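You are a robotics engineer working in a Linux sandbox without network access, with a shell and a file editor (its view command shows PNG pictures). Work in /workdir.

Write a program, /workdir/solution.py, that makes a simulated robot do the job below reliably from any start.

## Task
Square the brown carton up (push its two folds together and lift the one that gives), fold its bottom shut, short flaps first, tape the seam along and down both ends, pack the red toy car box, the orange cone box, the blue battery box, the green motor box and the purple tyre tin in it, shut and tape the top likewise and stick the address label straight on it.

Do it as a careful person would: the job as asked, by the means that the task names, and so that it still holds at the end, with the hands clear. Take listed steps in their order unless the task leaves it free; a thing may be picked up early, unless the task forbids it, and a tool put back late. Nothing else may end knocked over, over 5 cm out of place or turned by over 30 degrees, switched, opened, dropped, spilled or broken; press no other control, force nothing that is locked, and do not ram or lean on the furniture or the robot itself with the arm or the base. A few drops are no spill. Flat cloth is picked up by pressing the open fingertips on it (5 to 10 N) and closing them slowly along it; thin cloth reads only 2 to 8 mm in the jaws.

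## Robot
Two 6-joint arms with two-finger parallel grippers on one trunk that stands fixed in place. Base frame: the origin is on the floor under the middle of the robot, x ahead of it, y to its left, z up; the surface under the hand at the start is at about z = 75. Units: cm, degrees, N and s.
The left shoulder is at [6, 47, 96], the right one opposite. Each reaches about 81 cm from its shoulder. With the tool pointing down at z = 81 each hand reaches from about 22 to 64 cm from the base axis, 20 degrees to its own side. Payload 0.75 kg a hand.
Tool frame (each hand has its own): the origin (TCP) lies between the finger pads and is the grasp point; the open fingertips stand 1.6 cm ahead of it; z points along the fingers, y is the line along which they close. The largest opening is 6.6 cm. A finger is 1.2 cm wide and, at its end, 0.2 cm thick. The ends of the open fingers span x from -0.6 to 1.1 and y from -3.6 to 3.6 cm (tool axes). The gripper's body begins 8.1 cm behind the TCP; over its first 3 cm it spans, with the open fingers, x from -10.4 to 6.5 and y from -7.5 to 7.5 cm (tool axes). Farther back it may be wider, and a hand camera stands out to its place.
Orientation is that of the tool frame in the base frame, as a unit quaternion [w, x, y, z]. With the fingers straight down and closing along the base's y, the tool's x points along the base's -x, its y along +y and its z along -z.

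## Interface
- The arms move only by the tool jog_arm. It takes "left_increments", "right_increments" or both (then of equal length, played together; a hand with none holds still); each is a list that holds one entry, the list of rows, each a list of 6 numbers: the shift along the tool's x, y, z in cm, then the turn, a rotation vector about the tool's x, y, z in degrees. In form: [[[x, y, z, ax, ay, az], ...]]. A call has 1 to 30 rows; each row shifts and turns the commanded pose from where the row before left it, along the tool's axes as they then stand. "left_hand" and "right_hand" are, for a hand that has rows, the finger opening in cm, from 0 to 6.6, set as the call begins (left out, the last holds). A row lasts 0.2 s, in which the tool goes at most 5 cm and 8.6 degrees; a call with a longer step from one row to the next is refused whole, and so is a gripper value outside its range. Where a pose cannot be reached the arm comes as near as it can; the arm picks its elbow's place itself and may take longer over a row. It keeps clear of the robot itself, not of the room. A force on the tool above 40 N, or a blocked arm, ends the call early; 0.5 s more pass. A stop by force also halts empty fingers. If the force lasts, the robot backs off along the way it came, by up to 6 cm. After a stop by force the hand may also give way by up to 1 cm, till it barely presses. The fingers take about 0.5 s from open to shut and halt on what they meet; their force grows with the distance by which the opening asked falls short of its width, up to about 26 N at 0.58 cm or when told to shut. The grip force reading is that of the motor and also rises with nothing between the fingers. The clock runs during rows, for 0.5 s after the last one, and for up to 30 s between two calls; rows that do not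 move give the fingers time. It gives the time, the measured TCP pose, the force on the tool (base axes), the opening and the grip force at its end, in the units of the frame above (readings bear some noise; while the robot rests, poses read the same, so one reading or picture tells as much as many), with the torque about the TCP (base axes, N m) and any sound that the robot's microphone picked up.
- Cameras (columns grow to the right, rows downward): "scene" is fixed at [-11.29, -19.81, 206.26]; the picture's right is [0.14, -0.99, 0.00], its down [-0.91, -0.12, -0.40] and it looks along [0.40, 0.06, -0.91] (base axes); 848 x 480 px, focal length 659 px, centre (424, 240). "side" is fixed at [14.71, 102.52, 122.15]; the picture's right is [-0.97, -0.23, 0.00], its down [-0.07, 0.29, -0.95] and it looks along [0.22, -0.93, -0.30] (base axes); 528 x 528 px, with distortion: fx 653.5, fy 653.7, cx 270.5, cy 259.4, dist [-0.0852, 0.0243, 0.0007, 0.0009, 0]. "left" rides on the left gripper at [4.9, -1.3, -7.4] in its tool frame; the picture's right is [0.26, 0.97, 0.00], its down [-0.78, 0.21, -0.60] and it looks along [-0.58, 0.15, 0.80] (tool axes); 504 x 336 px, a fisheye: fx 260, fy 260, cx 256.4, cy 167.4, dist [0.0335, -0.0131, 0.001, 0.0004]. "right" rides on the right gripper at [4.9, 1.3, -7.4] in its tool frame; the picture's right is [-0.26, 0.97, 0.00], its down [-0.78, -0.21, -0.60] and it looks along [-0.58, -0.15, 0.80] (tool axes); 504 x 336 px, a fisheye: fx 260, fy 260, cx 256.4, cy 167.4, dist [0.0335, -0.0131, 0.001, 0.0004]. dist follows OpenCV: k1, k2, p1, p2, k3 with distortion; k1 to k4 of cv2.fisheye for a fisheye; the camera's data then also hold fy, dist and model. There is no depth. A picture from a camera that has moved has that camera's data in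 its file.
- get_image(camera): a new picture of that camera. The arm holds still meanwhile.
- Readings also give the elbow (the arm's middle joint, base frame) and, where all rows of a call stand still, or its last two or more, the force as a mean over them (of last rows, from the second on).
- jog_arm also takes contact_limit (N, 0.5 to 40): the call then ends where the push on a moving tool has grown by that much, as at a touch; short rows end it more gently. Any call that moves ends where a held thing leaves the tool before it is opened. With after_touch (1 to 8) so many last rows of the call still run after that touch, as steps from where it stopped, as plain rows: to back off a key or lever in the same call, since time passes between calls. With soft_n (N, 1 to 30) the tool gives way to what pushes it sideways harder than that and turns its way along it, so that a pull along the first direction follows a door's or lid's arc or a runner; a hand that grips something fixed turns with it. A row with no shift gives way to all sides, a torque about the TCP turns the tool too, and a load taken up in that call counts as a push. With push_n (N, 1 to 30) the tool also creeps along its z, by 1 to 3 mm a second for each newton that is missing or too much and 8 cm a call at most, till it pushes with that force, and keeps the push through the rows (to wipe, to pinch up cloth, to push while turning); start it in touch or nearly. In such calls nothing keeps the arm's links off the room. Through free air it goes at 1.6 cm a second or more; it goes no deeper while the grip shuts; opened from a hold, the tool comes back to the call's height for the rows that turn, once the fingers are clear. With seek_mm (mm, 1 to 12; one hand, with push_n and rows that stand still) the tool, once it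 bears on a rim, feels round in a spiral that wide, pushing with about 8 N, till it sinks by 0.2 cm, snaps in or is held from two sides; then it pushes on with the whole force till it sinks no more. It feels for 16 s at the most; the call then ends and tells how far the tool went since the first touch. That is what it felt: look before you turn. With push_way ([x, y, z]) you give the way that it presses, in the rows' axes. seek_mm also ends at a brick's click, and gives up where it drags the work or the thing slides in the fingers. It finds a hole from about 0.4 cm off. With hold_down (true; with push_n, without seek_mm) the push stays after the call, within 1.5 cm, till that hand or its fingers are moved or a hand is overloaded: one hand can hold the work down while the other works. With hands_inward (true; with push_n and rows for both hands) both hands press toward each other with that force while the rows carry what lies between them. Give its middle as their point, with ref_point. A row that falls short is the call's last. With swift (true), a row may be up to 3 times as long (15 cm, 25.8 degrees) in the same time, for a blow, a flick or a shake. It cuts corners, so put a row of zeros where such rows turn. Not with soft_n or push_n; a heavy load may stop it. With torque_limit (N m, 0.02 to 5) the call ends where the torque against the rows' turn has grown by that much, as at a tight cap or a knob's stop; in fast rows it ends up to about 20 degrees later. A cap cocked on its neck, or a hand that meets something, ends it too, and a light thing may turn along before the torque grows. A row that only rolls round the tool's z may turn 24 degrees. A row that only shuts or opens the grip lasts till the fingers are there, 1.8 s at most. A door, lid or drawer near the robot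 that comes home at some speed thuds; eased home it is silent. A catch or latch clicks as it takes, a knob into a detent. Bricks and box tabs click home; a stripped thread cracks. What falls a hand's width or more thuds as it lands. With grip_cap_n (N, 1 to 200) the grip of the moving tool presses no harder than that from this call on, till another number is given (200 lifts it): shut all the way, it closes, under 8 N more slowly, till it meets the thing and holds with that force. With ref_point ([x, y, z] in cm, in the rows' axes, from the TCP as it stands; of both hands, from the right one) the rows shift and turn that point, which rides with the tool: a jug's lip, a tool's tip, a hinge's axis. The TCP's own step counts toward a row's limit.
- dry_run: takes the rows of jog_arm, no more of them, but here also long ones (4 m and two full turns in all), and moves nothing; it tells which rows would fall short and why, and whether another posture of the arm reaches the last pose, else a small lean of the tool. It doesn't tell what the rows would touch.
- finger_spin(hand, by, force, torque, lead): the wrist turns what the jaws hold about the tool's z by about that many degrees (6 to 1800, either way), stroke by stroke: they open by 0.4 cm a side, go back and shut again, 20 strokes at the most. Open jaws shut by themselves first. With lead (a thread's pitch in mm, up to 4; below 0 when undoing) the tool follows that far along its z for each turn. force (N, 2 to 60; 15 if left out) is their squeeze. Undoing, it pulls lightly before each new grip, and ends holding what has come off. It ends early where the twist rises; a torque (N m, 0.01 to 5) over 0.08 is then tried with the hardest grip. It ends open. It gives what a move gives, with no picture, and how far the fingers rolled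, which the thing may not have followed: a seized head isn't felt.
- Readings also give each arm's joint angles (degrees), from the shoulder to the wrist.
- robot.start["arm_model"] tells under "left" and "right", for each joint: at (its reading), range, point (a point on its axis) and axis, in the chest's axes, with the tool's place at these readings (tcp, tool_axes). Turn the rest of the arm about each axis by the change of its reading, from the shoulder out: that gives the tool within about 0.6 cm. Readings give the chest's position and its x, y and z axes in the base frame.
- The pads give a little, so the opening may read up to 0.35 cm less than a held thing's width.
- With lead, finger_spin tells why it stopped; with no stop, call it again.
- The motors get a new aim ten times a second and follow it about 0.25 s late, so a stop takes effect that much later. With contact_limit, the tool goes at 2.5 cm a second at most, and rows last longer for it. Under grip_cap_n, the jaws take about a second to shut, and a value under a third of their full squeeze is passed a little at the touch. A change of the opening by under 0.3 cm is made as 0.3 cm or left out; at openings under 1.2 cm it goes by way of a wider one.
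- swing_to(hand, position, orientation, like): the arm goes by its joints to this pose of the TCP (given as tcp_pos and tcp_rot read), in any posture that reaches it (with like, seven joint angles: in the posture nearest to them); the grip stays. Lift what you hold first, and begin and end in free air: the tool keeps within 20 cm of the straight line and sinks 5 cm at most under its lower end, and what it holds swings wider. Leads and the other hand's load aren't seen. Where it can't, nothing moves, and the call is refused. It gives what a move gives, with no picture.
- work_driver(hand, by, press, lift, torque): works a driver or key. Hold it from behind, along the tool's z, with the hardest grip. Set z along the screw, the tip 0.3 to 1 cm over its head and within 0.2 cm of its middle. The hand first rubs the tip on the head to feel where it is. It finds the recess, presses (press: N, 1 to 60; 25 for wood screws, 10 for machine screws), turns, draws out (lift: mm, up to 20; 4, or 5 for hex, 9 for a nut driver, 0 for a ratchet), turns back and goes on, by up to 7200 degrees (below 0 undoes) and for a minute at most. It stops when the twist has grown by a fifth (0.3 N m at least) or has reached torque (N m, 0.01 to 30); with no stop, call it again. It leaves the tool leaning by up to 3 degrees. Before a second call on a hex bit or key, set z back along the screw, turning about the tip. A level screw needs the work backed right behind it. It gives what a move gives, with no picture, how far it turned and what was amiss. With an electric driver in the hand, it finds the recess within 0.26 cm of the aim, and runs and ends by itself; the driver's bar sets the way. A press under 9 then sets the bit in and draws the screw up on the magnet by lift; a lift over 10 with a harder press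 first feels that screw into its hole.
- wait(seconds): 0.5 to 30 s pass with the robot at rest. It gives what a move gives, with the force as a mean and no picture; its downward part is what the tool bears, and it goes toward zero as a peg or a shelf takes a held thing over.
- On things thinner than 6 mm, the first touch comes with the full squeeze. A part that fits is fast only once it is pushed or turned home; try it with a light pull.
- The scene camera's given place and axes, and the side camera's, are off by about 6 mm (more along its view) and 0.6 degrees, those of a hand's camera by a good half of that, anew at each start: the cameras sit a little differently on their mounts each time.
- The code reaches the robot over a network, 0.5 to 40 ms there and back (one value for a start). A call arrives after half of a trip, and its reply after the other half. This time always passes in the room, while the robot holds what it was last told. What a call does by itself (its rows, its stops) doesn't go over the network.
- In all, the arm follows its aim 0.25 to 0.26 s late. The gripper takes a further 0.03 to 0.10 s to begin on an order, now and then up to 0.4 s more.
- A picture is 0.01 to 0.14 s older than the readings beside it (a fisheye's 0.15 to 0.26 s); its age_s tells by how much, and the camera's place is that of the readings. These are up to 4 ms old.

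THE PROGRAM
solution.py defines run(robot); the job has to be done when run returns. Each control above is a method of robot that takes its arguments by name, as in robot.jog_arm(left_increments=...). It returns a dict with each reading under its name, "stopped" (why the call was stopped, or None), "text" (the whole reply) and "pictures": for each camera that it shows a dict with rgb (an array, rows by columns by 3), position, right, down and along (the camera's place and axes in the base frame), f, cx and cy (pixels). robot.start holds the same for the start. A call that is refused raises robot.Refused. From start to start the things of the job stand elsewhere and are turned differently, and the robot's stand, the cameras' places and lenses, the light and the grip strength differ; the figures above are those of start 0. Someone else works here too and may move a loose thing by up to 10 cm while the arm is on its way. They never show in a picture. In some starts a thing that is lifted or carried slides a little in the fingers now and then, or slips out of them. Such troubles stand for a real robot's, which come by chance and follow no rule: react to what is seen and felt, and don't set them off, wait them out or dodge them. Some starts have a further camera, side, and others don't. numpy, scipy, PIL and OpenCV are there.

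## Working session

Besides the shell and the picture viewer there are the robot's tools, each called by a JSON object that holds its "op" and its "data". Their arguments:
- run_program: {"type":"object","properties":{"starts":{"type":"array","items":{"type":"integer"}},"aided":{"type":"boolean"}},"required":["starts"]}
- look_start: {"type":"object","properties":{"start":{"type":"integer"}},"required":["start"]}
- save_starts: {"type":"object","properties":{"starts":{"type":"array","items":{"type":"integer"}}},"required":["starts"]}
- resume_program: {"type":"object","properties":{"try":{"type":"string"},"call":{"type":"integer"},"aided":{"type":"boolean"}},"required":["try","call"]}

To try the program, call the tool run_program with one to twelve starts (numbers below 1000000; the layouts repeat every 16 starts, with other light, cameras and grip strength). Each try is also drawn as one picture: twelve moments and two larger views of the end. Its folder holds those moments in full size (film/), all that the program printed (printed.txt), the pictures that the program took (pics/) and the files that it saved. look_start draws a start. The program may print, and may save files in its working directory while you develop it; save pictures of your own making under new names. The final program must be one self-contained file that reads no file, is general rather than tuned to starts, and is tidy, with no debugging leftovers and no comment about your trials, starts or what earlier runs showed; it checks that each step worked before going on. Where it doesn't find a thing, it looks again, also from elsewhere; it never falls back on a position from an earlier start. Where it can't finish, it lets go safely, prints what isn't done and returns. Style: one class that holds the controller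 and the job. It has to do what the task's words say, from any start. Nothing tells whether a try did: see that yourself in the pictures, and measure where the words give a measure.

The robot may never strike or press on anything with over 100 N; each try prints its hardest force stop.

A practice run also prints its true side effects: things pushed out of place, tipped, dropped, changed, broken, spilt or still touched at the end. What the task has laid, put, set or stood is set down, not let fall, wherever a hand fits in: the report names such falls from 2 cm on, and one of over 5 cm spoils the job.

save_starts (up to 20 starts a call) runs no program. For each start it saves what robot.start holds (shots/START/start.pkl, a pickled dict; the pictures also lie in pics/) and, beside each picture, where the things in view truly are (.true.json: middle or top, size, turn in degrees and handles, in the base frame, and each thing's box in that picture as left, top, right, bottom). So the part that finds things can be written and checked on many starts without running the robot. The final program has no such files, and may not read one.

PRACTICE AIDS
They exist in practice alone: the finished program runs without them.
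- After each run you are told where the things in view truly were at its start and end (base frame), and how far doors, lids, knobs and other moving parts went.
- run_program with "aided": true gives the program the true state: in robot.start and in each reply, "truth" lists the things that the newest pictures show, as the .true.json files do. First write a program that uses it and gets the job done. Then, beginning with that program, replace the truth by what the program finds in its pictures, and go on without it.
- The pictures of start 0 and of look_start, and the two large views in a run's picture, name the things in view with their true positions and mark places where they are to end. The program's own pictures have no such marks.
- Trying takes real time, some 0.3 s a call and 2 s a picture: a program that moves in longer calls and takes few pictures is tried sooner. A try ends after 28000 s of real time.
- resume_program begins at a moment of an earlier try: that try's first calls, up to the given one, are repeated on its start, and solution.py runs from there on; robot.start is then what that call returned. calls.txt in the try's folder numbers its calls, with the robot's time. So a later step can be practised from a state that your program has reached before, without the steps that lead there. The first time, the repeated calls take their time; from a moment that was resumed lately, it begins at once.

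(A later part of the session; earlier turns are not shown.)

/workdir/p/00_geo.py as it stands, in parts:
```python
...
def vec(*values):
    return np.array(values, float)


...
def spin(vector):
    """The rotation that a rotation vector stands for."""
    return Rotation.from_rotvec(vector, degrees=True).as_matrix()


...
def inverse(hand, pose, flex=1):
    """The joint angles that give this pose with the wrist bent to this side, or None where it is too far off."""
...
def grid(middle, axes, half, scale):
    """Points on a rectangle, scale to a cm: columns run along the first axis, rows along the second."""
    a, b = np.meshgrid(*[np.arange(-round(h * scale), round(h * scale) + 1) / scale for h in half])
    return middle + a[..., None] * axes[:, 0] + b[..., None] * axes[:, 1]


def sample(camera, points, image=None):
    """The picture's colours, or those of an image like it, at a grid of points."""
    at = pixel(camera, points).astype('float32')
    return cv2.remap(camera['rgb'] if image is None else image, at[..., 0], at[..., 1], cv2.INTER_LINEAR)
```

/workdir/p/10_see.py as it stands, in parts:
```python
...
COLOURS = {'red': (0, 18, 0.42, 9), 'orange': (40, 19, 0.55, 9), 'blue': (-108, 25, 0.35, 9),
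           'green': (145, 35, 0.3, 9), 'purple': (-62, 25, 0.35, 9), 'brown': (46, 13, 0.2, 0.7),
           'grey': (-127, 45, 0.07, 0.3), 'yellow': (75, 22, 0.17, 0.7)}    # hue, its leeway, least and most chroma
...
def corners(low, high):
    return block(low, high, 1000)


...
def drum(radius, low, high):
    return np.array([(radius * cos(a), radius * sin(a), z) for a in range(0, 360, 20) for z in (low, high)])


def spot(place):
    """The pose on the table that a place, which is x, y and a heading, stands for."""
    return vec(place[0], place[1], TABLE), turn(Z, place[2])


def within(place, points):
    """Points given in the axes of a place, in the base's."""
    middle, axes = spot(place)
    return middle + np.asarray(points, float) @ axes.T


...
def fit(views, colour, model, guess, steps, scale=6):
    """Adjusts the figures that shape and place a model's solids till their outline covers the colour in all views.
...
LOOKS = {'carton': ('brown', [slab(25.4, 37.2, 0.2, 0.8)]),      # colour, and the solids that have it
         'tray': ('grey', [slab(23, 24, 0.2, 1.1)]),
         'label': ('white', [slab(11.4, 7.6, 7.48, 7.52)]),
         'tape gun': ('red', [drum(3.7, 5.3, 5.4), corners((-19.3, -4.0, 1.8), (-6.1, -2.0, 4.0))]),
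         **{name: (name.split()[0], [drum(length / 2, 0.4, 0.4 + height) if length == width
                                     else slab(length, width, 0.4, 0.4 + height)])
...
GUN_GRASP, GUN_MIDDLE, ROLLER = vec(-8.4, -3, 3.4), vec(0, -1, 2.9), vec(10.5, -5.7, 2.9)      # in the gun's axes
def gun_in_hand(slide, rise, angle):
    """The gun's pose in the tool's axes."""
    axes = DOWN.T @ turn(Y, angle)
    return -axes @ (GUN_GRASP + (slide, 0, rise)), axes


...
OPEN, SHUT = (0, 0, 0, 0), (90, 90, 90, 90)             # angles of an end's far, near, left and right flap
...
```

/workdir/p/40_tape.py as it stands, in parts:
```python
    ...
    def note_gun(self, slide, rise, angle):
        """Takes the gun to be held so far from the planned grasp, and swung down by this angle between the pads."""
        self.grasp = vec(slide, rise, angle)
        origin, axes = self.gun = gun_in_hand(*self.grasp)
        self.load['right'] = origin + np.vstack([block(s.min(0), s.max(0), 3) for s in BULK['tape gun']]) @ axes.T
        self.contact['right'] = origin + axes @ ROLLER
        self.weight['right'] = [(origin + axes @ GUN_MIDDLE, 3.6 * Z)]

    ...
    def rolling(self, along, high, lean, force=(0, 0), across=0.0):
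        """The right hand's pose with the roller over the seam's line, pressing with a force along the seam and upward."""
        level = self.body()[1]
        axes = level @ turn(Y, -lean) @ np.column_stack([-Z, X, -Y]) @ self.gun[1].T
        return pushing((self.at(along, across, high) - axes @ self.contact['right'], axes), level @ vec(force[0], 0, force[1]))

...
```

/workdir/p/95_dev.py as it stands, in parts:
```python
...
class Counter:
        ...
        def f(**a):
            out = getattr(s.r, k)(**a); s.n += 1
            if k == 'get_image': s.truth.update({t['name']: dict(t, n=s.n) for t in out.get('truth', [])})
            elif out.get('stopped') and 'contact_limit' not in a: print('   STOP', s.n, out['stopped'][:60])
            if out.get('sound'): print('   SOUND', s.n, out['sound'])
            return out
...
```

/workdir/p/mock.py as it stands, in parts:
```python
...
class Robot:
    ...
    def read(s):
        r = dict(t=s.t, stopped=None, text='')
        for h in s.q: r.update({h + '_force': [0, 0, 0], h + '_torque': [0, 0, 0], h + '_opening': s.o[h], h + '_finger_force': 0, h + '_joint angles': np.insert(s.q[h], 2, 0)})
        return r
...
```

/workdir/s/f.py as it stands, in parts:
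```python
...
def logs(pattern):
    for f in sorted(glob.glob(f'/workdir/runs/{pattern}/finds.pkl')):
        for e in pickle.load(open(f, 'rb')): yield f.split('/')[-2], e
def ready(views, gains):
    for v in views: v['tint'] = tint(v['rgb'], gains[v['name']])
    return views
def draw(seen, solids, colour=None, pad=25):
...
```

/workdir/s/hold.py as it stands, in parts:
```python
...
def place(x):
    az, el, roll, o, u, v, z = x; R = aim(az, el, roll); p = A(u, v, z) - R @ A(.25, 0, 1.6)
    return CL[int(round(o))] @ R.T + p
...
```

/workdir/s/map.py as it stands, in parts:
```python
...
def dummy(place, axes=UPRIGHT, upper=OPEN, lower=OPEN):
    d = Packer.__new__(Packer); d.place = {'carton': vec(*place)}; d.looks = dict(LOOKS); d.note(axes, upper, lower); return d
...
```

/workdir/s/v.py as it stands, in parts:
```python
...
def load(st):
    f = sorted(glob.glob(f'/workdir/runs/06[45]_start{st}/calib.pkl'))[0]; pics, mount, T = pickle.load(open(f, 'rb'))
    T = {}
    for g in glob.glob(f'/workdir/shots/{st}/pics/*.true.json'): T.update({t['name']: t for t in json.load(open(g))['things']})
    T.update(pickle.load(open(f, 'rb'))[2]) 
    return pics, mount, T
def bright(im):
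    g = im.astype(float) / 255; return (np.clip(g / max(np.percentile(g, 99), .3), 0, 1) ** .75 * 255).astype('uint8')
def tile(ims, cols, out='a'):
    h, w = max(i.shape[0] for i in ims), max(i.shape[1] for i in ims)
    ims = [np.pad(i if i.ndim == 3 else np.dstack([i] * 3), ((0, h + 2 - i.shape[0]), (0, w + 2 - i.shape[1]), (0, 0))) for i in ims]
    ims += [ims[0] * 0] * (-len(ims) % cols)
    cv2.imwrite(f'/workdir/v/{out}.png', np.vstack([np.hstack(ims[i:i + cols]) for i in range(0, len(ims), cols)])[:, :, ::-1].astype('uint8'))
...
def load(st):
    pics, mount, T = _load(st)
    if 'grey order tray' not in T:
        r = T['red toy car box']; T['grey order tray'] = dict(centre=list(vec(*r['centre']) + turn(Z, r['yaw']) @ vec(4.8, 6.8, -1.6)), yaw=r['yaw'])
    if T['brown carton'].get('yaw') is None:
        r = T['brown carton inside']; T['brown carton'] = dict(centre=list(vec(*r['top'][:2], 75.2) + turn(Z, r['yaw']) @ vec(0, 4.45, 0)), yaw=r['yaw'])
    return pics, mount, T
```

{"op": "resume_program", "data": {"try": "075_start11", "call": 89, "aided": true}}

```text
start 11: the program crashed; ended at 325 s after 87 calls; force stops 0; side effects: parcel front bottom is still touched; parcel gun is still touched; picture: runs/076_start11/film.png
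truly, at the start (base frame, cm): brown carton middle [41.1, -3.0, 75.2], turned -92.0 degrees; red toy car box middle [27.7, 29.3, 77.2], turned -90.0 degrees; brown carton inside top [36.6, -2.9, 82.8], turned -92.0 degrees; orange cone box middle [35.1, 29.7, 77.0], turned -90.0 degrees; blue battery box middle [42.0, 26.5, 77.2], turned -90.0 degrees; green motor box middle [36.1, 18.5, 76.9], turned -90.0 degrees; purple tyre tin middle [28.1, 18.1, 77.2], turned -90.0 degrees; address label middle [53.8, 17.8, 82.5], turned -86.0 degrees; grey order tray middle [34.5, 24.5, 75.6], turned -90.0 degrees; brown carton left bottom flap middle [32.7, 0.8, 75.8], turned to 0.0 degrees (shut 90.0, open 0.0); brown carton front bottom flap middle [32.2, -2.7, 75.2], turned to 0.0 degrees (shut 90.0, open 0.0); brown carton left wall middle [41.2, 0.5, 75.8], turned to 2.0 degrees (shut 90.0, open 0.0); label feeder middle [56.4, 18.0, 78.7], turned -86.0 degrees; remote control middle [56.2, 44.0, 76.3], turned -86.0 degrees; brown carton back bottom flap middle [31.8, -17.7, 76.1], turned to 0.0 degrees (shut 90.0, open 0.0); brown carton left top flap middle [49.7, 0.2, 75.8], turned to 0.0 degrees (shut 90.0, open 0.0)
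truly, at the end (base frame, cm): brown carton middle [40.0, -3.9, 87.6], turned 169.0 degrees; red toy car box middle [27.7, 29.3, 77.2], turned -90.0 degrees; brown carton inside top [38.5, -11.4, 92.1], turned 169.0 degrees; orange cone box middle [35.1, 29.7, 77.0], turned -90.0 degrees; blue battery box middle [42.0, 26.5, 77.2], turned -90.0 degrees; green motor box middle [36.1, 18.5, 76.9], turned -90.0 degrees; purple tyre tin middle [28.1, 18.1, 77.2], turned -90.0 degrees; address label middle [53.8, 17.8, 82.5], turned -86.0 degrees; brown carton front bottom flap middle [39.2, -7.7, 92.7], turned to 90.3 degrees (shut 90.0, open 0.0); red tape gun middle [27.2, -11.4, 114.7], turned 14.0 degrees; brown carton right bottom flap middle [30.9, -10.1, 92.3], turned to 90.0 degrees (shut 90.0, open 0.0); brown carton left bottom flap middle [45.4, -12.7, 92.3], turned to 90.0 degrees (shut 90.0, open 0.0); brown carton back bottom flap middle [36.9, -15.8, 95.0], turned to 53.2 degrees (shut 90.0, open 0.0); brown carton right wall middle [27.2, -9.2, 87.6], turned to 87.4 degrees (shut 90.0, open 0.0); brown carton front top flap middle [39.9, -4.3, 78.7], turned to 6.0 degrees (shut 90.0, open 0.0); brown carton left wall middle [49.1, -13.6, 87.6], turned to 87.4 degrees (shut 90.0, open 0.0)
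truly, parts that move: brown carton left bottom flap turns from 90 (shut) to 0 (open) degrees: 0 at the start, 0 to 108.3 on the way, 90 at the end; brown carton front bottom flap turns from 90 (shut) to 0 (open) degrees: 0 at the start, -3.3 to 90.3 on the way, 90.3 at the end; brown carton left wall turns from 90 (shut) to 0 (open) degrees: 2 at the start, 2 to 92.1 on the way, 87.4 at the end; brown carton back bottom flap turns from 90 (shut) to 0 (open) degrees: 0 at the start, -5.3 to 90.3 on the way, 53.2 at the end; brown carton left top flap turns from 90 (shut) to 0 (open) degrees: 0 at the start, 0 to 0 on the way, 0 at the end; brown carton right bottom flap turns from 90 (shut) to 0 (open) degrees: -0 at the start, -0 to 108.4 on the way, 90 at the end; brown carton right wall turns from 90 (shut) to 0 (open) degrees: 2 at the start, 2 to 92.1 on the way, 87.4 at the end; brown carton back wall turns from 90 (shut) to 0 (open) degrees: 178 at the start, 87.9 to 178 on the way, 92.6 at the end
 0.7 -0.9  1.7]
 #160 found carton [ 38.7  -9.9 -10.7] 2.1 C[40.1, -3.0, 87.5] 169.0 t89 bb=90 bt=-2 fb=85 lb=90 rb=90 rw=87
 #160 square [ 38.7  -9.9 -10.3  87.4] l[-0.5 -0.4  0.6] r[ 0.1 -0.1  0.2]  
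 #162 felt -1.81 l[-0.4 -0.3  0.6] r[-0.3 -0.1  0.9] C[40.1, -3.0, 87.5] 169.0 t89 bb=90 bt=-2 fb=85 lb=90 rb=90 rw=87 roller[8.2 1.6 3.1] lean [16.   6.8] swing 44.0 off[ 1.9 -0.4  0.4]
 #165 far wall [-0.36, -0.97, -0.24] 2.25 l[-0.3 -0.2  0.7] r[-0.3  0.2 -0.3] C[40.1, -3.0, 87.5] 169.0 t89 bb=90 bt=-2 fb=85 lb=90 rb=90 rw=87 roller[12.7  1.3 -4.2] lean [8.5 5. ] swing 43.2 off[1.5 1.1 0.4]
 #167 far edge [-0.16, -0.49, 0.0] 2.31 l[-0.3 -0.2  0.6] r[-0.7  0.5  0.3] C[40.1, -3.0, 87.5] 169.0 t89 bb=90 bt=-2 fb=85 lb=90 rb=90 rw=87 roller[12.1  1.8  1.2] lean [15.7  5.6] swing 43.0 off[1.5 1.6 0.3]
 #170 top l[-0.  -0.   0.6] r[ 0.3 -0.1 -0.8] C[39.8, -4.7, 87.6] 169.0 t90 bb=90 fb=90 lb=90 lw=87 rb=90 rw=87 roller[3.1 0.8 2. ] lean [4.7 4.1] swing 43.3 off[ 1.6 -0.4  0.5]
 #173 near edge l[-0.1  0.1  0.3] r[ 0.   0.  -1.1] C[40.0, -3.9, 87.6] 169.0 t90 bb=53 fb=90 ft=6 lb=90 lw=87 rb=90 rw=87 roller[-11.6   0.9   1.5] lean [10.7  3.3] swing 43.2 off[ 1.7 -0.5  0.7]
Traceback (most recent call last):
  File "solution.py", line 1150, in run
    getattr(d, d.stage)()
    ~~~~~~~~~~~~~~~~~~~^^
  File "solution.py", line 1069, in tape
    self.swing('right', self.rolling(-wall - 2, top + 4, 60, across=-4))
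    ~~~~~~~~~~^^^^^^^^^^^^^^^^^^^^^^^^^^^^^^^^^^^^^^^^^^^^^^^^^^^^^^^^^^
  File "solution.py", line 532, in swing
    self.last = self.robot.swing_to(hand=hand, position=point.tolist(), like=np.insert(q, 2, 0).tolist(),
                ~~~~~~~~~~~~~~~~~~~^^^^^^^^^^^^^^^^^^^^^^^^^^^^^^^^^^^^^^^^^^^^^^^^^^^^^^^^^^^^^^^^^^^^^^
  File "solution.py", line 1095, in f
    out = getattr(s.r, k)(**a); s.n += 1
Refused: it found no way there; nothing moved
```

```bash
cd /workdir && cut -c1-260 runs/076*/printed.txt | head -34
```

```text
from 075_start11/state_89.pkl
 #96 found carton [ 38.9 -12.1  -5.2] 0.5 C[39.5, -5.0, 87.6] 176.0 t90 fb=-3 ft=1
 #96 square [ 38.7 -12.2  -3.   83.7] l[ 0.2 -0.2  0.7] r[0.  0.1 0.1]  
 #98 pinned l[ 0.   0.1 -0.3] r[0.  0.3 0.5] C[38.8, -5.0, 87.6] 173.0 t90 bb=-1 fb=-1 lb=91 lw=87 rw=87 
 #100 near l[-0.1 -0.2  0.7] r[0.1 0.3 0.3] C[39.2, -4.8, 87.6] 172.0 t90 bb=-5 fb=-1 lb=95 lw=87 rb=108 rw=87 
 #102 short flaps l[-0.2 -0.2  0.6] r[ 0.1 -0.1 -0.3] C[39.1, -4.9, 87.6] 171.0 t90 bb=-2 fb=-1 lb=87 lw=88 rb=108 rw=88 
 #104 far down l[-0.2 -0.2  0.6] r[ 0.1 -0.3 -0.2] C[39.1, -5.1, 87.6] 170.0 t90 bb=-1 bt=3 fb=-1 lb=108 lw=89 rb=108 rw=89 
 #106 wedge l[-0.2 -0.2  0.6] r[ 0.6 -0.3  0.7] C[39.1, -5.1, 87.6] 170.0 t90 bb=-2 bt=3 fb=-1 lb=108 lw=89 rb=108 rw=89 
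 #108 wedged l[ 0.1 -0.1 -0.4] r[ 0.5 -0.3  0.8] C[39.3, -5.1, 87.7] 170.0 t90 bb=-2 bt=3 fb=-1 lb=108 lw=88 rb=88 rw=88 
 #112 left 40 l[-0.5 -0.4 -0. ] r[ 0.3 -0.2  0.8] C[39.3, -4.9, 87.6] 170.0 t90 bb=-3 bt=1 fb=47 lb=108 lw=87 rb=88 rw=87 
 #114 out l[-0.5 -0.4 -0.9] r[-0.   0.1 -0.1] C[39.4, -4.4, 87.6] 170.0 t90 bb=-1 fb=55 lb=95 lw=87 rb=86 rw=87 
 #116 left 85 l[-0.3 -0.1 -0.2] r[-0.1  0.1 -0.2] C[39.6, -5.0, 87.6] 170.0 t90 bb=-1 bt=3 fb=90 lb=90 rb=90 rw=87 
 #125 found carton [ 38.3 -11.7 -11. ] 0.6 C[39.6, -4.6, 87.6] 169.0 t90 bb=-1 bt=1 fb=45 ft=2
 #125 square [ 38.3 -11.7 -10.3  87.7] l[-0.1  0.3 -0. ] r[-0.1 -0.1 -0.1]  
 #129 right 40 l[-0.1  0.4  0.1] r[ 0.1 -0.1 -0.1] C[39.4, -4.5, 87.6] 169.0 t90 bb=37 fb=40 lb=86 lw=90 rb=86 rw=90 
 #131 right 85 l[-0.1  0.4  0.1] r[-0.1 -0.2 -0.7] C[39.9, -5.2, 87.6] 169.0 t90 bb=87 fb=40 lb=89 lw=87 rb=90 rw=87 
 #139 found carton [ 38.4 -11.9 -11. ] 0.2 C[39.9, -4.9, 87.6] 169.0 t90 bb=43 bt=2 fb=40
 #139 square [ 38.5 -11.9 -10.7  88.3] l[ 0. -0.  0.] r[ 0.1 -0.1  0. ]  
== fold_shut #139 t=260
 #143 found tape gun [ 46.7 -38.2   7.8] 0.1 
 #147 tipped 2.22 l[-0.   0.   0.2] r[-0.1 -0.1 -0.2] C[39.9, -4.9, 87.6] 169.0 t90 bb=43 bt=2 fb=40 roller[ 26.5 -27.1 -14.9] lean [48.4 12.2] swing 38.8 off[-13.9  -3.8  11.2]
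 #151 lifted 2.16 l[-0.   0.   0.3] r[-0.1 -0.1 -0.2] C[39.9, -4.9, 87.6] 169.0 t90 bb=43 bt=2 fb=40 roller[ 25.4 -27.2 -12.3] lean [43.5 11.6] swing 44.0 off[ 2.  -0.9  2.1]
 #154 hanging l[-0.   0.   0.3] r[ 0.2 -0.1  0.1] C[39.9, -4.9, 87.6] 169.0 t90 bb=43 fb=40 rb=89 rw=87 roller[  3.5 -18.4   2.4] lean [14.8  6.1] swing 43.7 off[ 0.5 -0.8  1.5]
 #158 held l[-0.5 -0.4  0.6] r[ 0.1 -0.1  0.2] C[40.1, -3.0, 87.5] 169.0 t89 bb=90 bt=-2 fb=85 lb=90 rb=90 rw=87 roller[  3.4 -18.2   2.4] lean [14.7  6.7] swing 44.3 off[ 0.7 -0.9  1.7]
 #160 found carton [ 38.7  -9.9 -10.7] 2.1 C[40.1, -3.0, 87.5] 169.0 t89 bb=90 bt=-2 fb=85 lb=90 rb=90 rw=87
 #160 square [ 38.7  -9.9 -10.3  87.4] l[-0.5 -0.4  0.6] r[ 0.1 -0.1  0.2]  
 #162 felt -1.81 l[-0.4 -0.3  0.6] r[-0.3 -0.1  0.9] C[40.1, -3.0, 87.5] 169.0 t89 bb=90 bt=-2 fb=85 lb=90 rb=90 rw=87 roller[8.2 1.6 3.1] lean [16.   6.8] swing 44.0 off[ 1.9 -0.4  0.4]
 #165 far wall [-0.36, -0.97, -0.24] 2.25 l[-0.3 -0.2  0.7] r[-0.3  0.2 -0.3] C[40.1, -3.0, 87.5] 169.0 t89 bb=90 bt=-2 fb=85 lb=90 rb=90 rw=87 roller[12.7  1.3 -4.2] lean [8.5 5. ] swing 43.2 off[1.5 1.1 0.4]
 #167 far edge [-0.16, -0.49, 0.0] 2.31 l[-0.3 -0.2  0.6] r[-0.7  0.5  0.3] C[40.1, -3.0, 87.5] 169.0 t89 bb=90 bt=-2 fb=85 lb=90 rb=90 rw=87 roller[12.1  1.8  1.2] lean [15.7  5.6] swing 43.0 off[1.5 1.6 0.3]
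 #170 top l[-0.  -0.   0.6] r[ 0.3 -0.1 -0.8] C[39.8, -4.7, 87.6] 169.0 t90 bb=90 fb=90 lb=90 lw=87 rb=90 rw=87 roller[3.1 0.8 2. ] lean [4.7 4.1] swing 43.3 off[ 1.6 -0.4  0.5]
 #173 near edge l[-0.1  0.1  0.3] r[ 0.   0.  -1.1] C[40.0, -3.9, 87.6] 169.0 t90 bb=53 fb=90 ft=6 lb=90 lw=87 rb=90 rw=87 roller[-11.6   0.9   1.5] lean [10.7  3.3] swing 43.2 off[ 1.7 -0.5  0.7]
Traceback (most recent call last):
```

View /workdir/runs/076_start11/film.png

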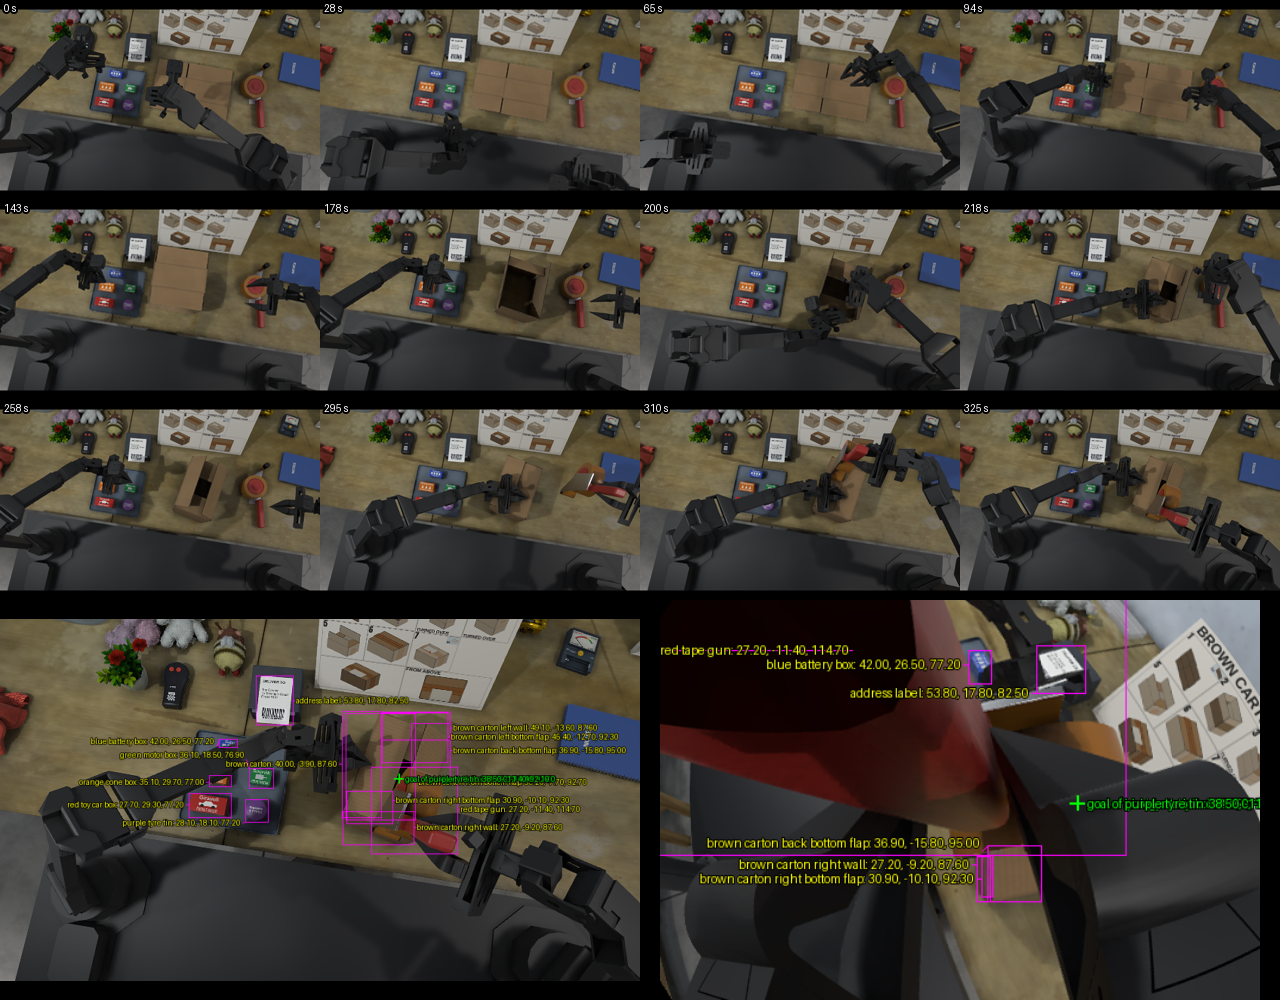

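```bash
cd /workdir && cat s/f.py s/map.py; python - <<'E'
import pickle,numpy as np
S=pickle.load(open('shots/11/start.pkl','rb'))
for j in S['arm_model']['right']['joints'] if 'joints' in S['arm_model']['right'] else []: print(j.get('range'))
E
```

```text
import pickle, time
exec(open('/workdir/s/map.py').read())
exec(open('/workdir/s/v.py').read().split("def bright")[1].join(["def bright", ""]).split("TOP =")[0])
def logs(pattern):
    for f in sorted(glob.glob(f'/workdir/runs/{pattern}/finds.pkl')):
        for e in pickle.load(open(f, 'rb')): yield f.split('/')[-2], e
def ready(views, gains):
    for v in views: v['tint'] = tint(v['rgb'], gains[v['name']])
    return views
def draw(seen, solids, colour=None, pad=25):
    im = bright(seen['rgb']) if colour is None else np.dstack([((likeness(seen, colour) + 1) * 127).astype('uint8')] * 3)
    P = pixel(seen, np.vstack(solids)); lo = np.maximum(P.min(0) - pad, 0).astype(int); hi = np.minimum(P.max(0) + pad, im.shape[1::-1]).astype(int)
    k = 330 / max(hi - lo); im = cv2.resize(np.ascontiguousarray(im[lo[1]:hi[1], lo[0]:hi[0]]), None, fx=k, fy=k, interpolation=cv2.INTER_CUBIC)
    for s in solids:
        if len(s) == 4: s = np.vstack([np.linspace(s[i], s[j], 8) for i, j in ((0, 1), (1, 3), (3, 2), (2, 0))]); p = pixel(seen, s)
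        else: p = cv2.convexHull(pixel(seen, s).astype('float32'))[:, 0]
        cv2.polylines(im, [np.round(((p - lo + .5) * k - .5) * 8).astype('int32')], True, (0, 255, 255), 1, cv2.LINE_AA, 3)
    return im
import subprocess, glob
g = globals(); exec(''.join(open(f).read() for f in sorted(glob.glob('/workdir/p/[0-8][0-9]_*.py'))), g)
np.set_printoptions(precision=1, suppress=True, linewidth=200)
def dummy(place, axes=UPRIGHT, upper=OPEN, lower=OPEN):
    d = Packer.__new__(Packer); d.place = {'carton': vec(*place)}; d.looks = dict(LOOKS); d.note(axes, upper, lower); return d
def chart(title, f, yaw=-4, xs=range(36, 52, 2), ys=range(-4, -22, -2), **k):
    print(title, 'yaw', yaw); print('    ', *[f'{y:9d}' for y in ys])
    for x in xs:
        row = []
        for y in ys:
            d = dummy((x, y, yaw), **k); v = min((leeway(h, p), n) for n, h, p in f(d)); row.append(f'{v[0]:4.0f} {v[1][:4]:4s}' if v[0] < 12 else f'{v[0]:4.0f}     ')
        print(f'{x:4d}', *row)
LOWEST, HIGHEST = LIMITS
```

```bash
cd /workdir && cat > s/g1.py <<'E'
exec(open('/workdir/s/f.py').read())
S=pickle.load(open('shots/11/start.pkl','rb')); print(str(S['arm_model']['right'])[:900])
d=dummy((38.7,-9.9,-10.3),upper=SHUT); d.load={};d.contact={};d.weight={}
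for gam in (38,44):
  d.note_gun(0,0,gam)
  for a in ((-12,6.9,12,(0,0),-4),(-14.45,5.9,30,(0,0),-4),(-14.45,5.9,45,(0,0),-4),(-14.45,5.9,60,(0,0),-4),(-12.45,-4.8,60)):
    p=d.rolling(*a); print(gam,a,p[0],inverse('right',p,1),inverse('right',p,-1))
ims=[]
for run,e in logs('076*'):
    if e[0]=='say' and e[2]['name']=='right': ims.append(bright(e[2]['rgb']))
cv2.imwrite('v/a.png',np.hstack(ims)[...,::-1])
E
python s/g1.py
```

```text
{'at': [63.5, 37.57, 0.0, 36.35, 0.04, 107.02, 63.38], 'range': [[-175.0, 175.0], [-104.0, 70.0], [0.0, 0.0], [2.0, 178.0], [-175.0, 175.0], [-105.0, 126.0], [-175.0, 175.0]], 'point': [[6.0, -47.0, -4.81], [6.0, -47.0, 0.0], [6.0, -47.0, 0.0], [16.27, -26.4, 20.15], [24.84, -9.21, 25.68], [29.13, -0.61, 28.45], [29.05, -0.76, 17.98]], 'axis': [[0.0, 0.0, 1.0], [-0.8949, 0.4462, 0.0], [0.0, 0.0, 0.0], [-0.8949, 0.4462, 0.0], [0.4288, 0.8599, 0.2769], [-0.895, 0.446, 0.0007], [-0.008, -0.0145, -0.9999]], 'slides': [False, False, False, False, False, False, False], 'tcp': [28.98, -0.9, 8.48], 'tool_axes': [[-1.0, -0.0014, 0.0072], [-0.0015, 0.9999, -0.0145], [-0.0072, -0.0145, -0.9999]]}
38 (-12, 6.9, 12, (0, 0), -4) [ 24.8 -12.  118.3] [ 56.  -21.7 103.4  15.7  47.3 145.2] [  56.   -21.7  103.4 -164.3  -47.3  -34.8]
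38 (-14.45, 5.9, 30, (0, 0), -4) [ 16.7 -10.5 116. ] [  85.3  -25.9  113.8  -34.4   42.8 -174.4] [ 85.3 -25.9 113.8 145.6 -42.8   5.6]
38 (-14.45, 5.9, 45, (0, 0), -4) [ 12.4  -9.7 113.6] [ 102.   -22.3  119.5  -62.7   52.2 -153.3] [102.  -22.3 119.5 117.3 -52.2  26.7]
38 (-14.45, 5.9, 60, (0, 0), -4) [  8.9  -9.1 110.1] [ 113.1  -14.4  124.5  -79.4   63.4 -141.6] [113.1 -14.4 124.5 100.6 -63.4  38.4]
38 (-12.45, -4.8, 60) [11.6 -5.5 99.4] [ 105.5    1.7  130.8  -96.7   55.9 -115.9] [105.5   1.7 130.8  83.3 -55.9  64.1]
44 (-12, 6.9, 12, (0, 0), -4) [ 24.8 -12.  118.3] [ 57.9 -19.1  98.3   9.4  54.5 151. ] [  57.9  -19.1   98.3 -170.6  -54.5  -29. ]
44 (-14.45, 5.9, 30, (0, 0), -4) [ 16.7 -10.5 116. ] [  86.9  -23.   109.   -33.9   51.2 -174.6] [ 86.9 -23.  109.  146.1 -51.2   5.4]
44 (-14.45, 5.9, 45, (0, 0), -4) [ 12.4  -9.7 113.6] [ 103.2  -19.2  114.8  -58.9   59.4 -156.1] [103.2 -19.2 114.8 121.1 -59.4  23.9]
44 (-14.45, 5.9, 60, (0, 0), -4) [  8.9  -9.1 110.1] [ 113.9  -11.3  119.9  -74.7   69.3 -144.6] [113.9 -11.3 119.9 105.3 -69.3  35.4]
44 (-12.45, -4.8, 60) [11.6 -5.5 99.4] [ 106.6    3.6  126.3  -88.    59.6 -122.3] [106.6   3.6 126.3  92.  -59.6  57.7]
```

View /workdir/v/a.png

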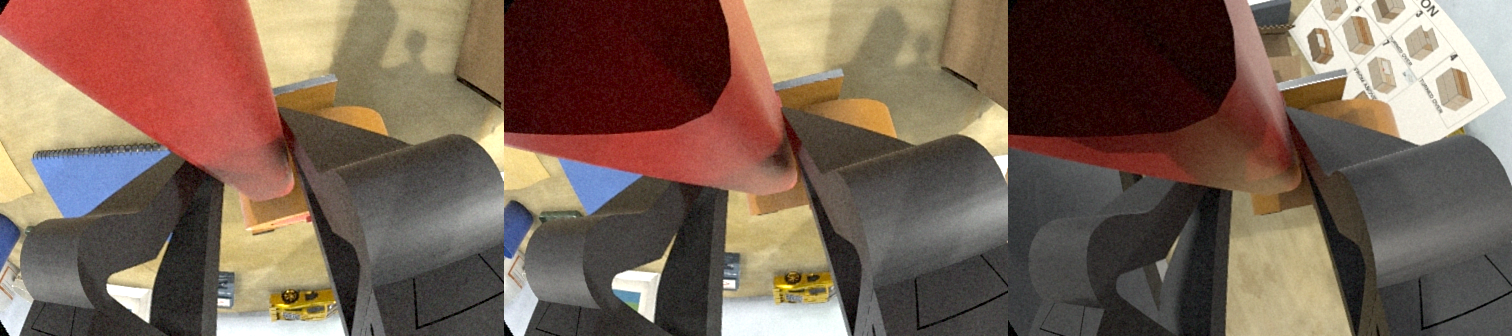

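```bash
cd /workdir && cat > s/g2.py <<'E'
exec(open('/workdir/s/f.py').read())
GUN = {'red': LOOKS['tape gun'][1], 'orange': [drum(5.3, 0.5, 5.3)]}
ims=[]
for run,e in logs('076*'):
    if e[0]=='tape gun':
        for v in ready(e[3],e[4]): ims.append(draw(v,[within(e[1],s) for c in GUN for s in GUN[c]],pad=50)); 
        ims.append(draw(v,[within(e[1],s) for c in GUN for s in GUN[c]],'orange',pad=50))
    if e[0]=='say' and e[1] in('held','felt','hanging','tipped','far wall'):
        v=ready([e[2]],e[4])[0]; p,R=e[3]['right']; o,A=gun_in_hand(0,0,38.8 if e[1]=='tipped' else 44)
        S=[p+(o+s@A.T)@R.T for c in GUN for s in GUN[c]]
        if v['name']=='right': S=[S[0],S[2],p+(o+corners((-12,-4,1.8),(-6.1,-2,4))@A.T)@R.T]
        ims.append(draw(v,S,pad=40)); 
        if e[1] in ('hanging','held'): ims.append(draw(v,S,'orange',pad=40))
        print(e[1],{k:e[5]['red tape gun'][k] for k in ('centre','handles')})
tile(ims,4)
E
python s/g2.py; sed -n '/def tile/,+8p' s/v.py
```

```text
tipped {'centre': [48.2, -39.9, 86.2], 'handles': [[41.2, -42.4, 92.1]]}
hanging {'centre': [39.1, -32.3, 109.4], 'handles': [[34.8, -32.5, 117.9]]}
held {'centre': [39.0, -32.2, 109.4], 'handles': [[34.7, -32.5, 117.9]]}
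felt {'centre': [47.3, -11.5, 110.1], 'handles': [[42.8, -11.8, 118.5]]}
far wall {'centre': [53.6, -12.5, 102.7], 'handles': [[50.3, -12.7, 111.6]]}
def tile(ims, cols, out='a'):
    h, w = max(i.shape[0] for i in ims), max(i.shape[1] for i in ims)
    ims = [np.pad(i if i.ndim == 3 else np.dstack([i] * 3), ((0, h + 2 - i.shape[0]), (0, w + 2 - i.shape[1]), (0, 0))) for i in ims]
    ims += [ims[0] * 0] * (-len(ims) % cols)
    cv2.imwrite(f'/workdir/v/{out}.png', np.vstack([np.hstack(ims[i:i + cols]) for i in range(0, len(ims), cols)])[:, :, ::-1].astype('uint8'))
TOP = np.column_stack([-Y, -X, -Z])
if os.path.exists('/workdir/v/a.png'): os.remove('/workdir/v/a.png')
_load = load
def load(st):
```

View /workdir/v/a.png

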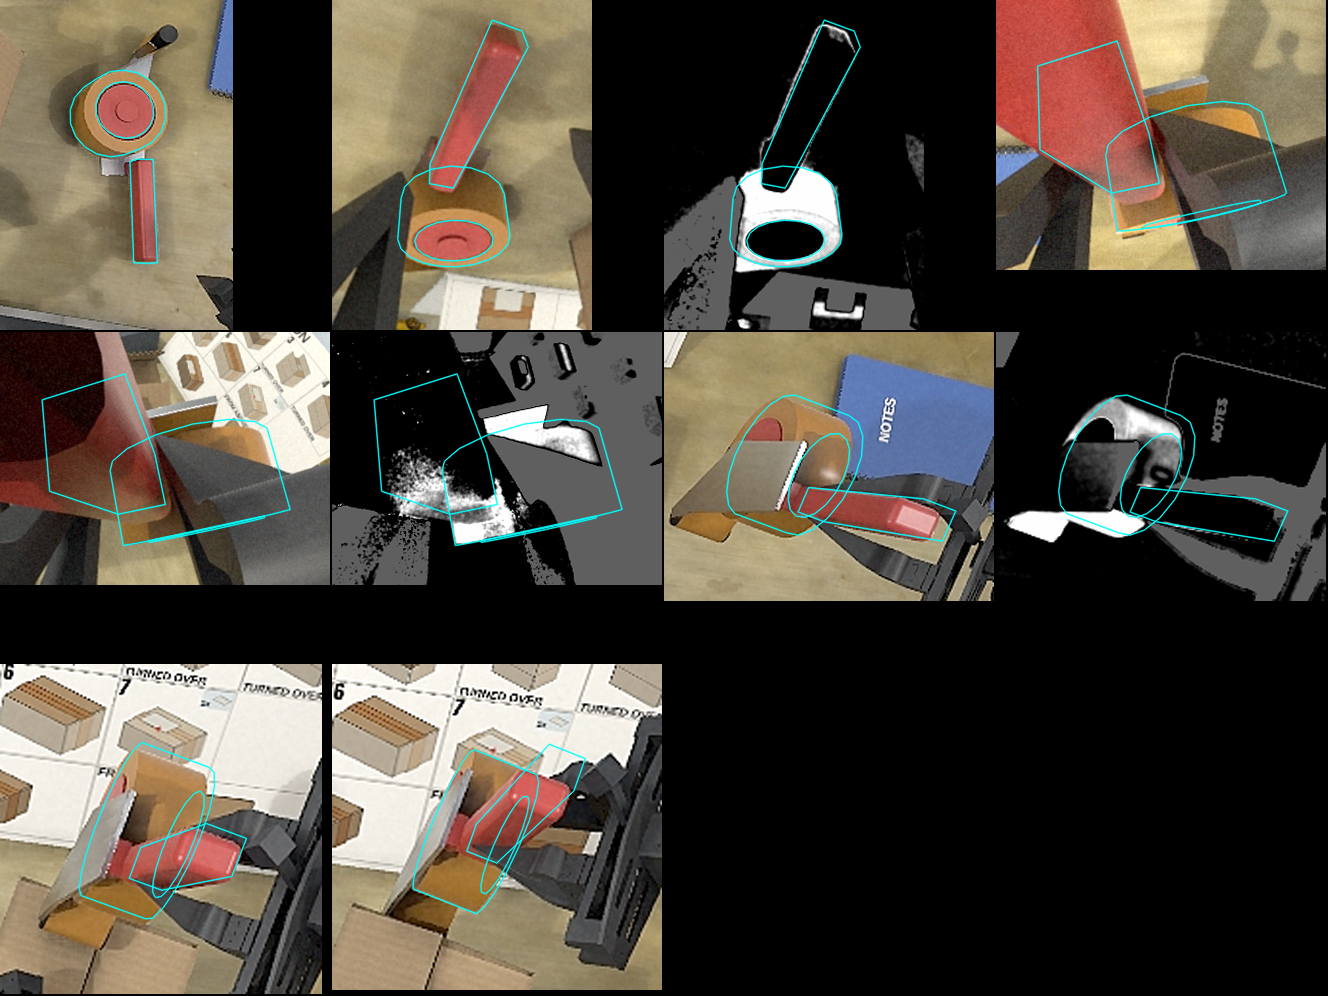

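```bash
cd /workdir && cat > s/g3.py <<'E'
exec(open('/workdir/s/f.py').read())
import sys
ims=[]
for run,e in logs(sys.argv[1]):
    if e[0]=='carton': place=e[1]
    if e[0]=='say' and e[1] in sys.argv[2:] and e[2]['name']=='scene':
        v=e[2]; im=sample(v,grid(vec(*place[:2],93 if e[5]['brown carton']['centre'][2]>85 else 86),np.column_stack([-Y,-X,-Z]),(13,21),11)); ims.append(cv2.putText(bright(im).copy(),run+' '+e[1],(3,14),0,.45,(0,255,255)))
tile(ims,min(len(ims),5))
E
python s/g3.py '076*' held 'far wall' 'far edge' top 'near edge'
```

```text
(no output)
```

View /workdir/v/a.png

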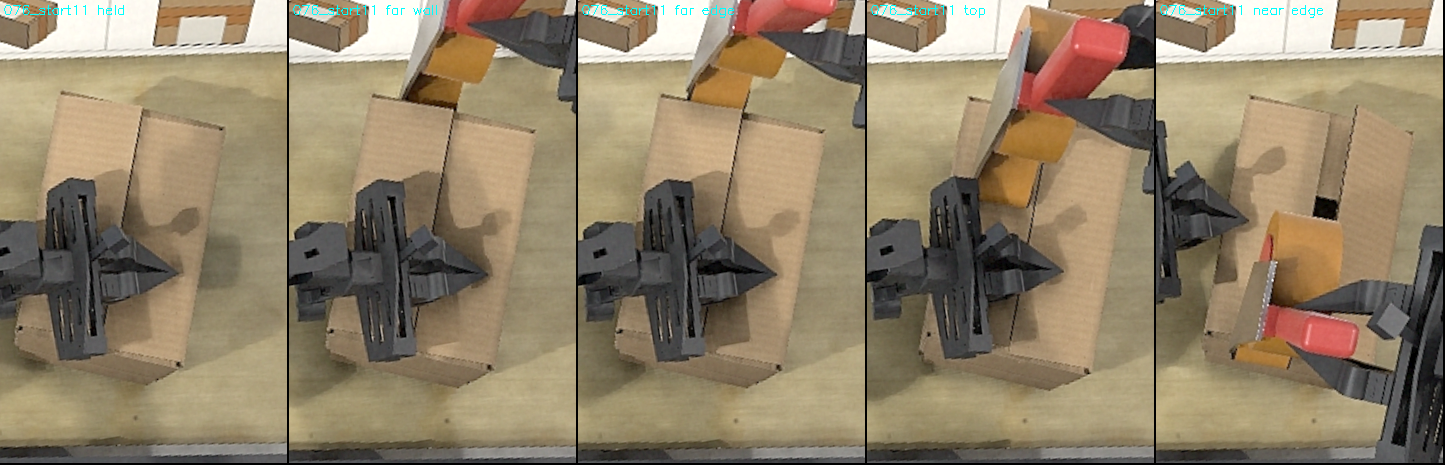

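```bash
cd /workdir && cat > s/g4.py <<'E'
exec(open('/workdir/s/f.py').read())
ims=[]
for run,e in logs('07[56]*'):
    if e[0]=='tape gun' and len(ims)<6 and (run.startswith('076') or len(ims)%2==0 and run not in globals().setdefault('done',[])):
        done.append(run) if 'done' in globals() else None
        for v in e[3]:
            m,A=spot(e[1]); im=bright(sample(v,grid(m+A@vec(2,-2,5.3),A@np.column_stack([X,-Y,-Z]),(12,9),18))).copy()
            for x in range(-10,15,2):
                for y in range(-10,8,2): cv2.circle(im,(int((x-2+12)*18),int((-y-2+9)*18)),2 if x*y else 3,(0,255,255) if x*y else (0,0,255),-1)
            ims.append(im)
tile(ims,3)
E
python s/g4.py
```

```text
(no output)
```

View /workdir/v/a.png

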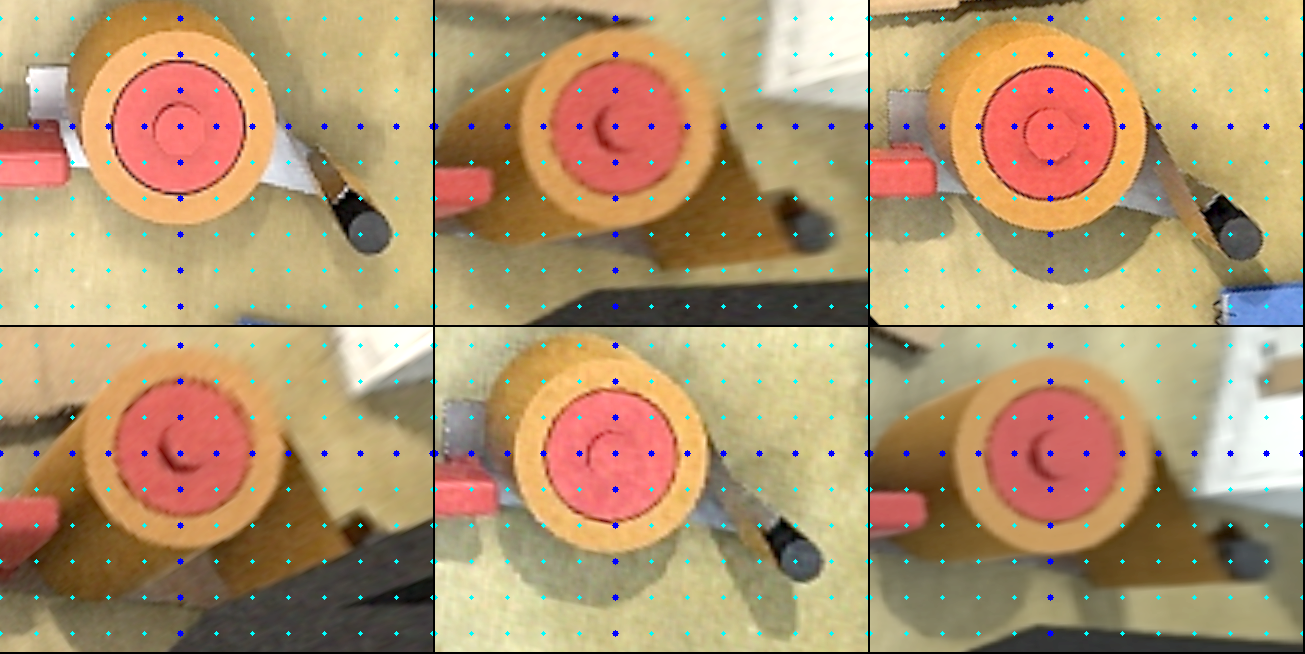

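```bash
cd /workdir && cat > s/g5.py <<'E'
exec(open('/workdir/s/f.py').read())
import sys
COLOURS['amber']=(21,38,0.55,9)
GUN=[drum(5.3,0.5,5.3),np.array([(x,y,z) for x,y in ((5,1.3),(9.4,-6.6),(9.8,-6.8)) for z in (0.5,5.3)]),corners((-19.3,-4.0,1.8),(-6.1,-2.0,4.0))]
ims=[]
for run,e in logs(sys.argv[1]):
    if e[0]=='say' and e[1] in sys.argv[2:] and e[2]['name']=='scene':
        v=ready([e[2]],e[4])[0]; p,R=e[3]['right']; o,A=gun_in_hand(0,0,41)
        def moved(c):
            T=A@spin(c[2:]); return o+A@(ROLLER+(0,c[0],c[1]))-T@ROLLER,T
        def model(c):
            a,T=moved(c); return [p+(a+s@T.T)@R.T for s in GUN]
        t0=time.time(); c,share=fit([v],'amber',model,np.zeros(5),vec(.7,.7,3,3,3)); a,T=moved(c)
        tr=e[5]['red tape gun']; W=R@T
        print(e[1],c,round(share,2),'centre',(vec(*tr['centre'])-p-R@a)@W,'handle',(vec(*tr['handles'][0])-p-R@a)@W,round(time.time()-t0,1))
        ims+=[draw(v,model(c),pad=20),draw(v,model(c),'amber',pad=20)]
tile(ims,4)
E
python s/g5.py '076*' held felt 'far wall' 'far edge' top 'near edge'
```

```text
held [-0.6 -0.4 -4.  -1.2 -0.3] 0.52 centre [-2.8 -1.6  3.9] handle [-12.1  -3.5   4.5] 0.0
felt [-0.8 -1.3  3.3  3.2 -1.4] 0.7 centre [-3.  -1.1  3.5] handle [-12.3  -3.2   3.6] 0.0
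far wall [ 2.3 -1.1 17.9  2.6  8. ] 0.78 centre [-2.4 -1.5  2.8] handle [-11.8  -2.7   3.3] 0.1
far edge [ 1.4 -1.   2.3  2.5  6.2] 0.71 centre [-2.6 -1.   3.6] handle [-11.9  -2.9   3.6] 0.0
top [-0.9 -1.1  7.8  2.1 -1.2] 0.79 centre [-2.7 -0.8  3.1] handle [-12.   -2.9   3.4] 0.0
near edge [-0.2  0.7 -8.2 -0.1  0. ] 0.78 centre [-2.5 -1.3  2.9] handle [-11.8  -3.2   3. ] 0.0
```

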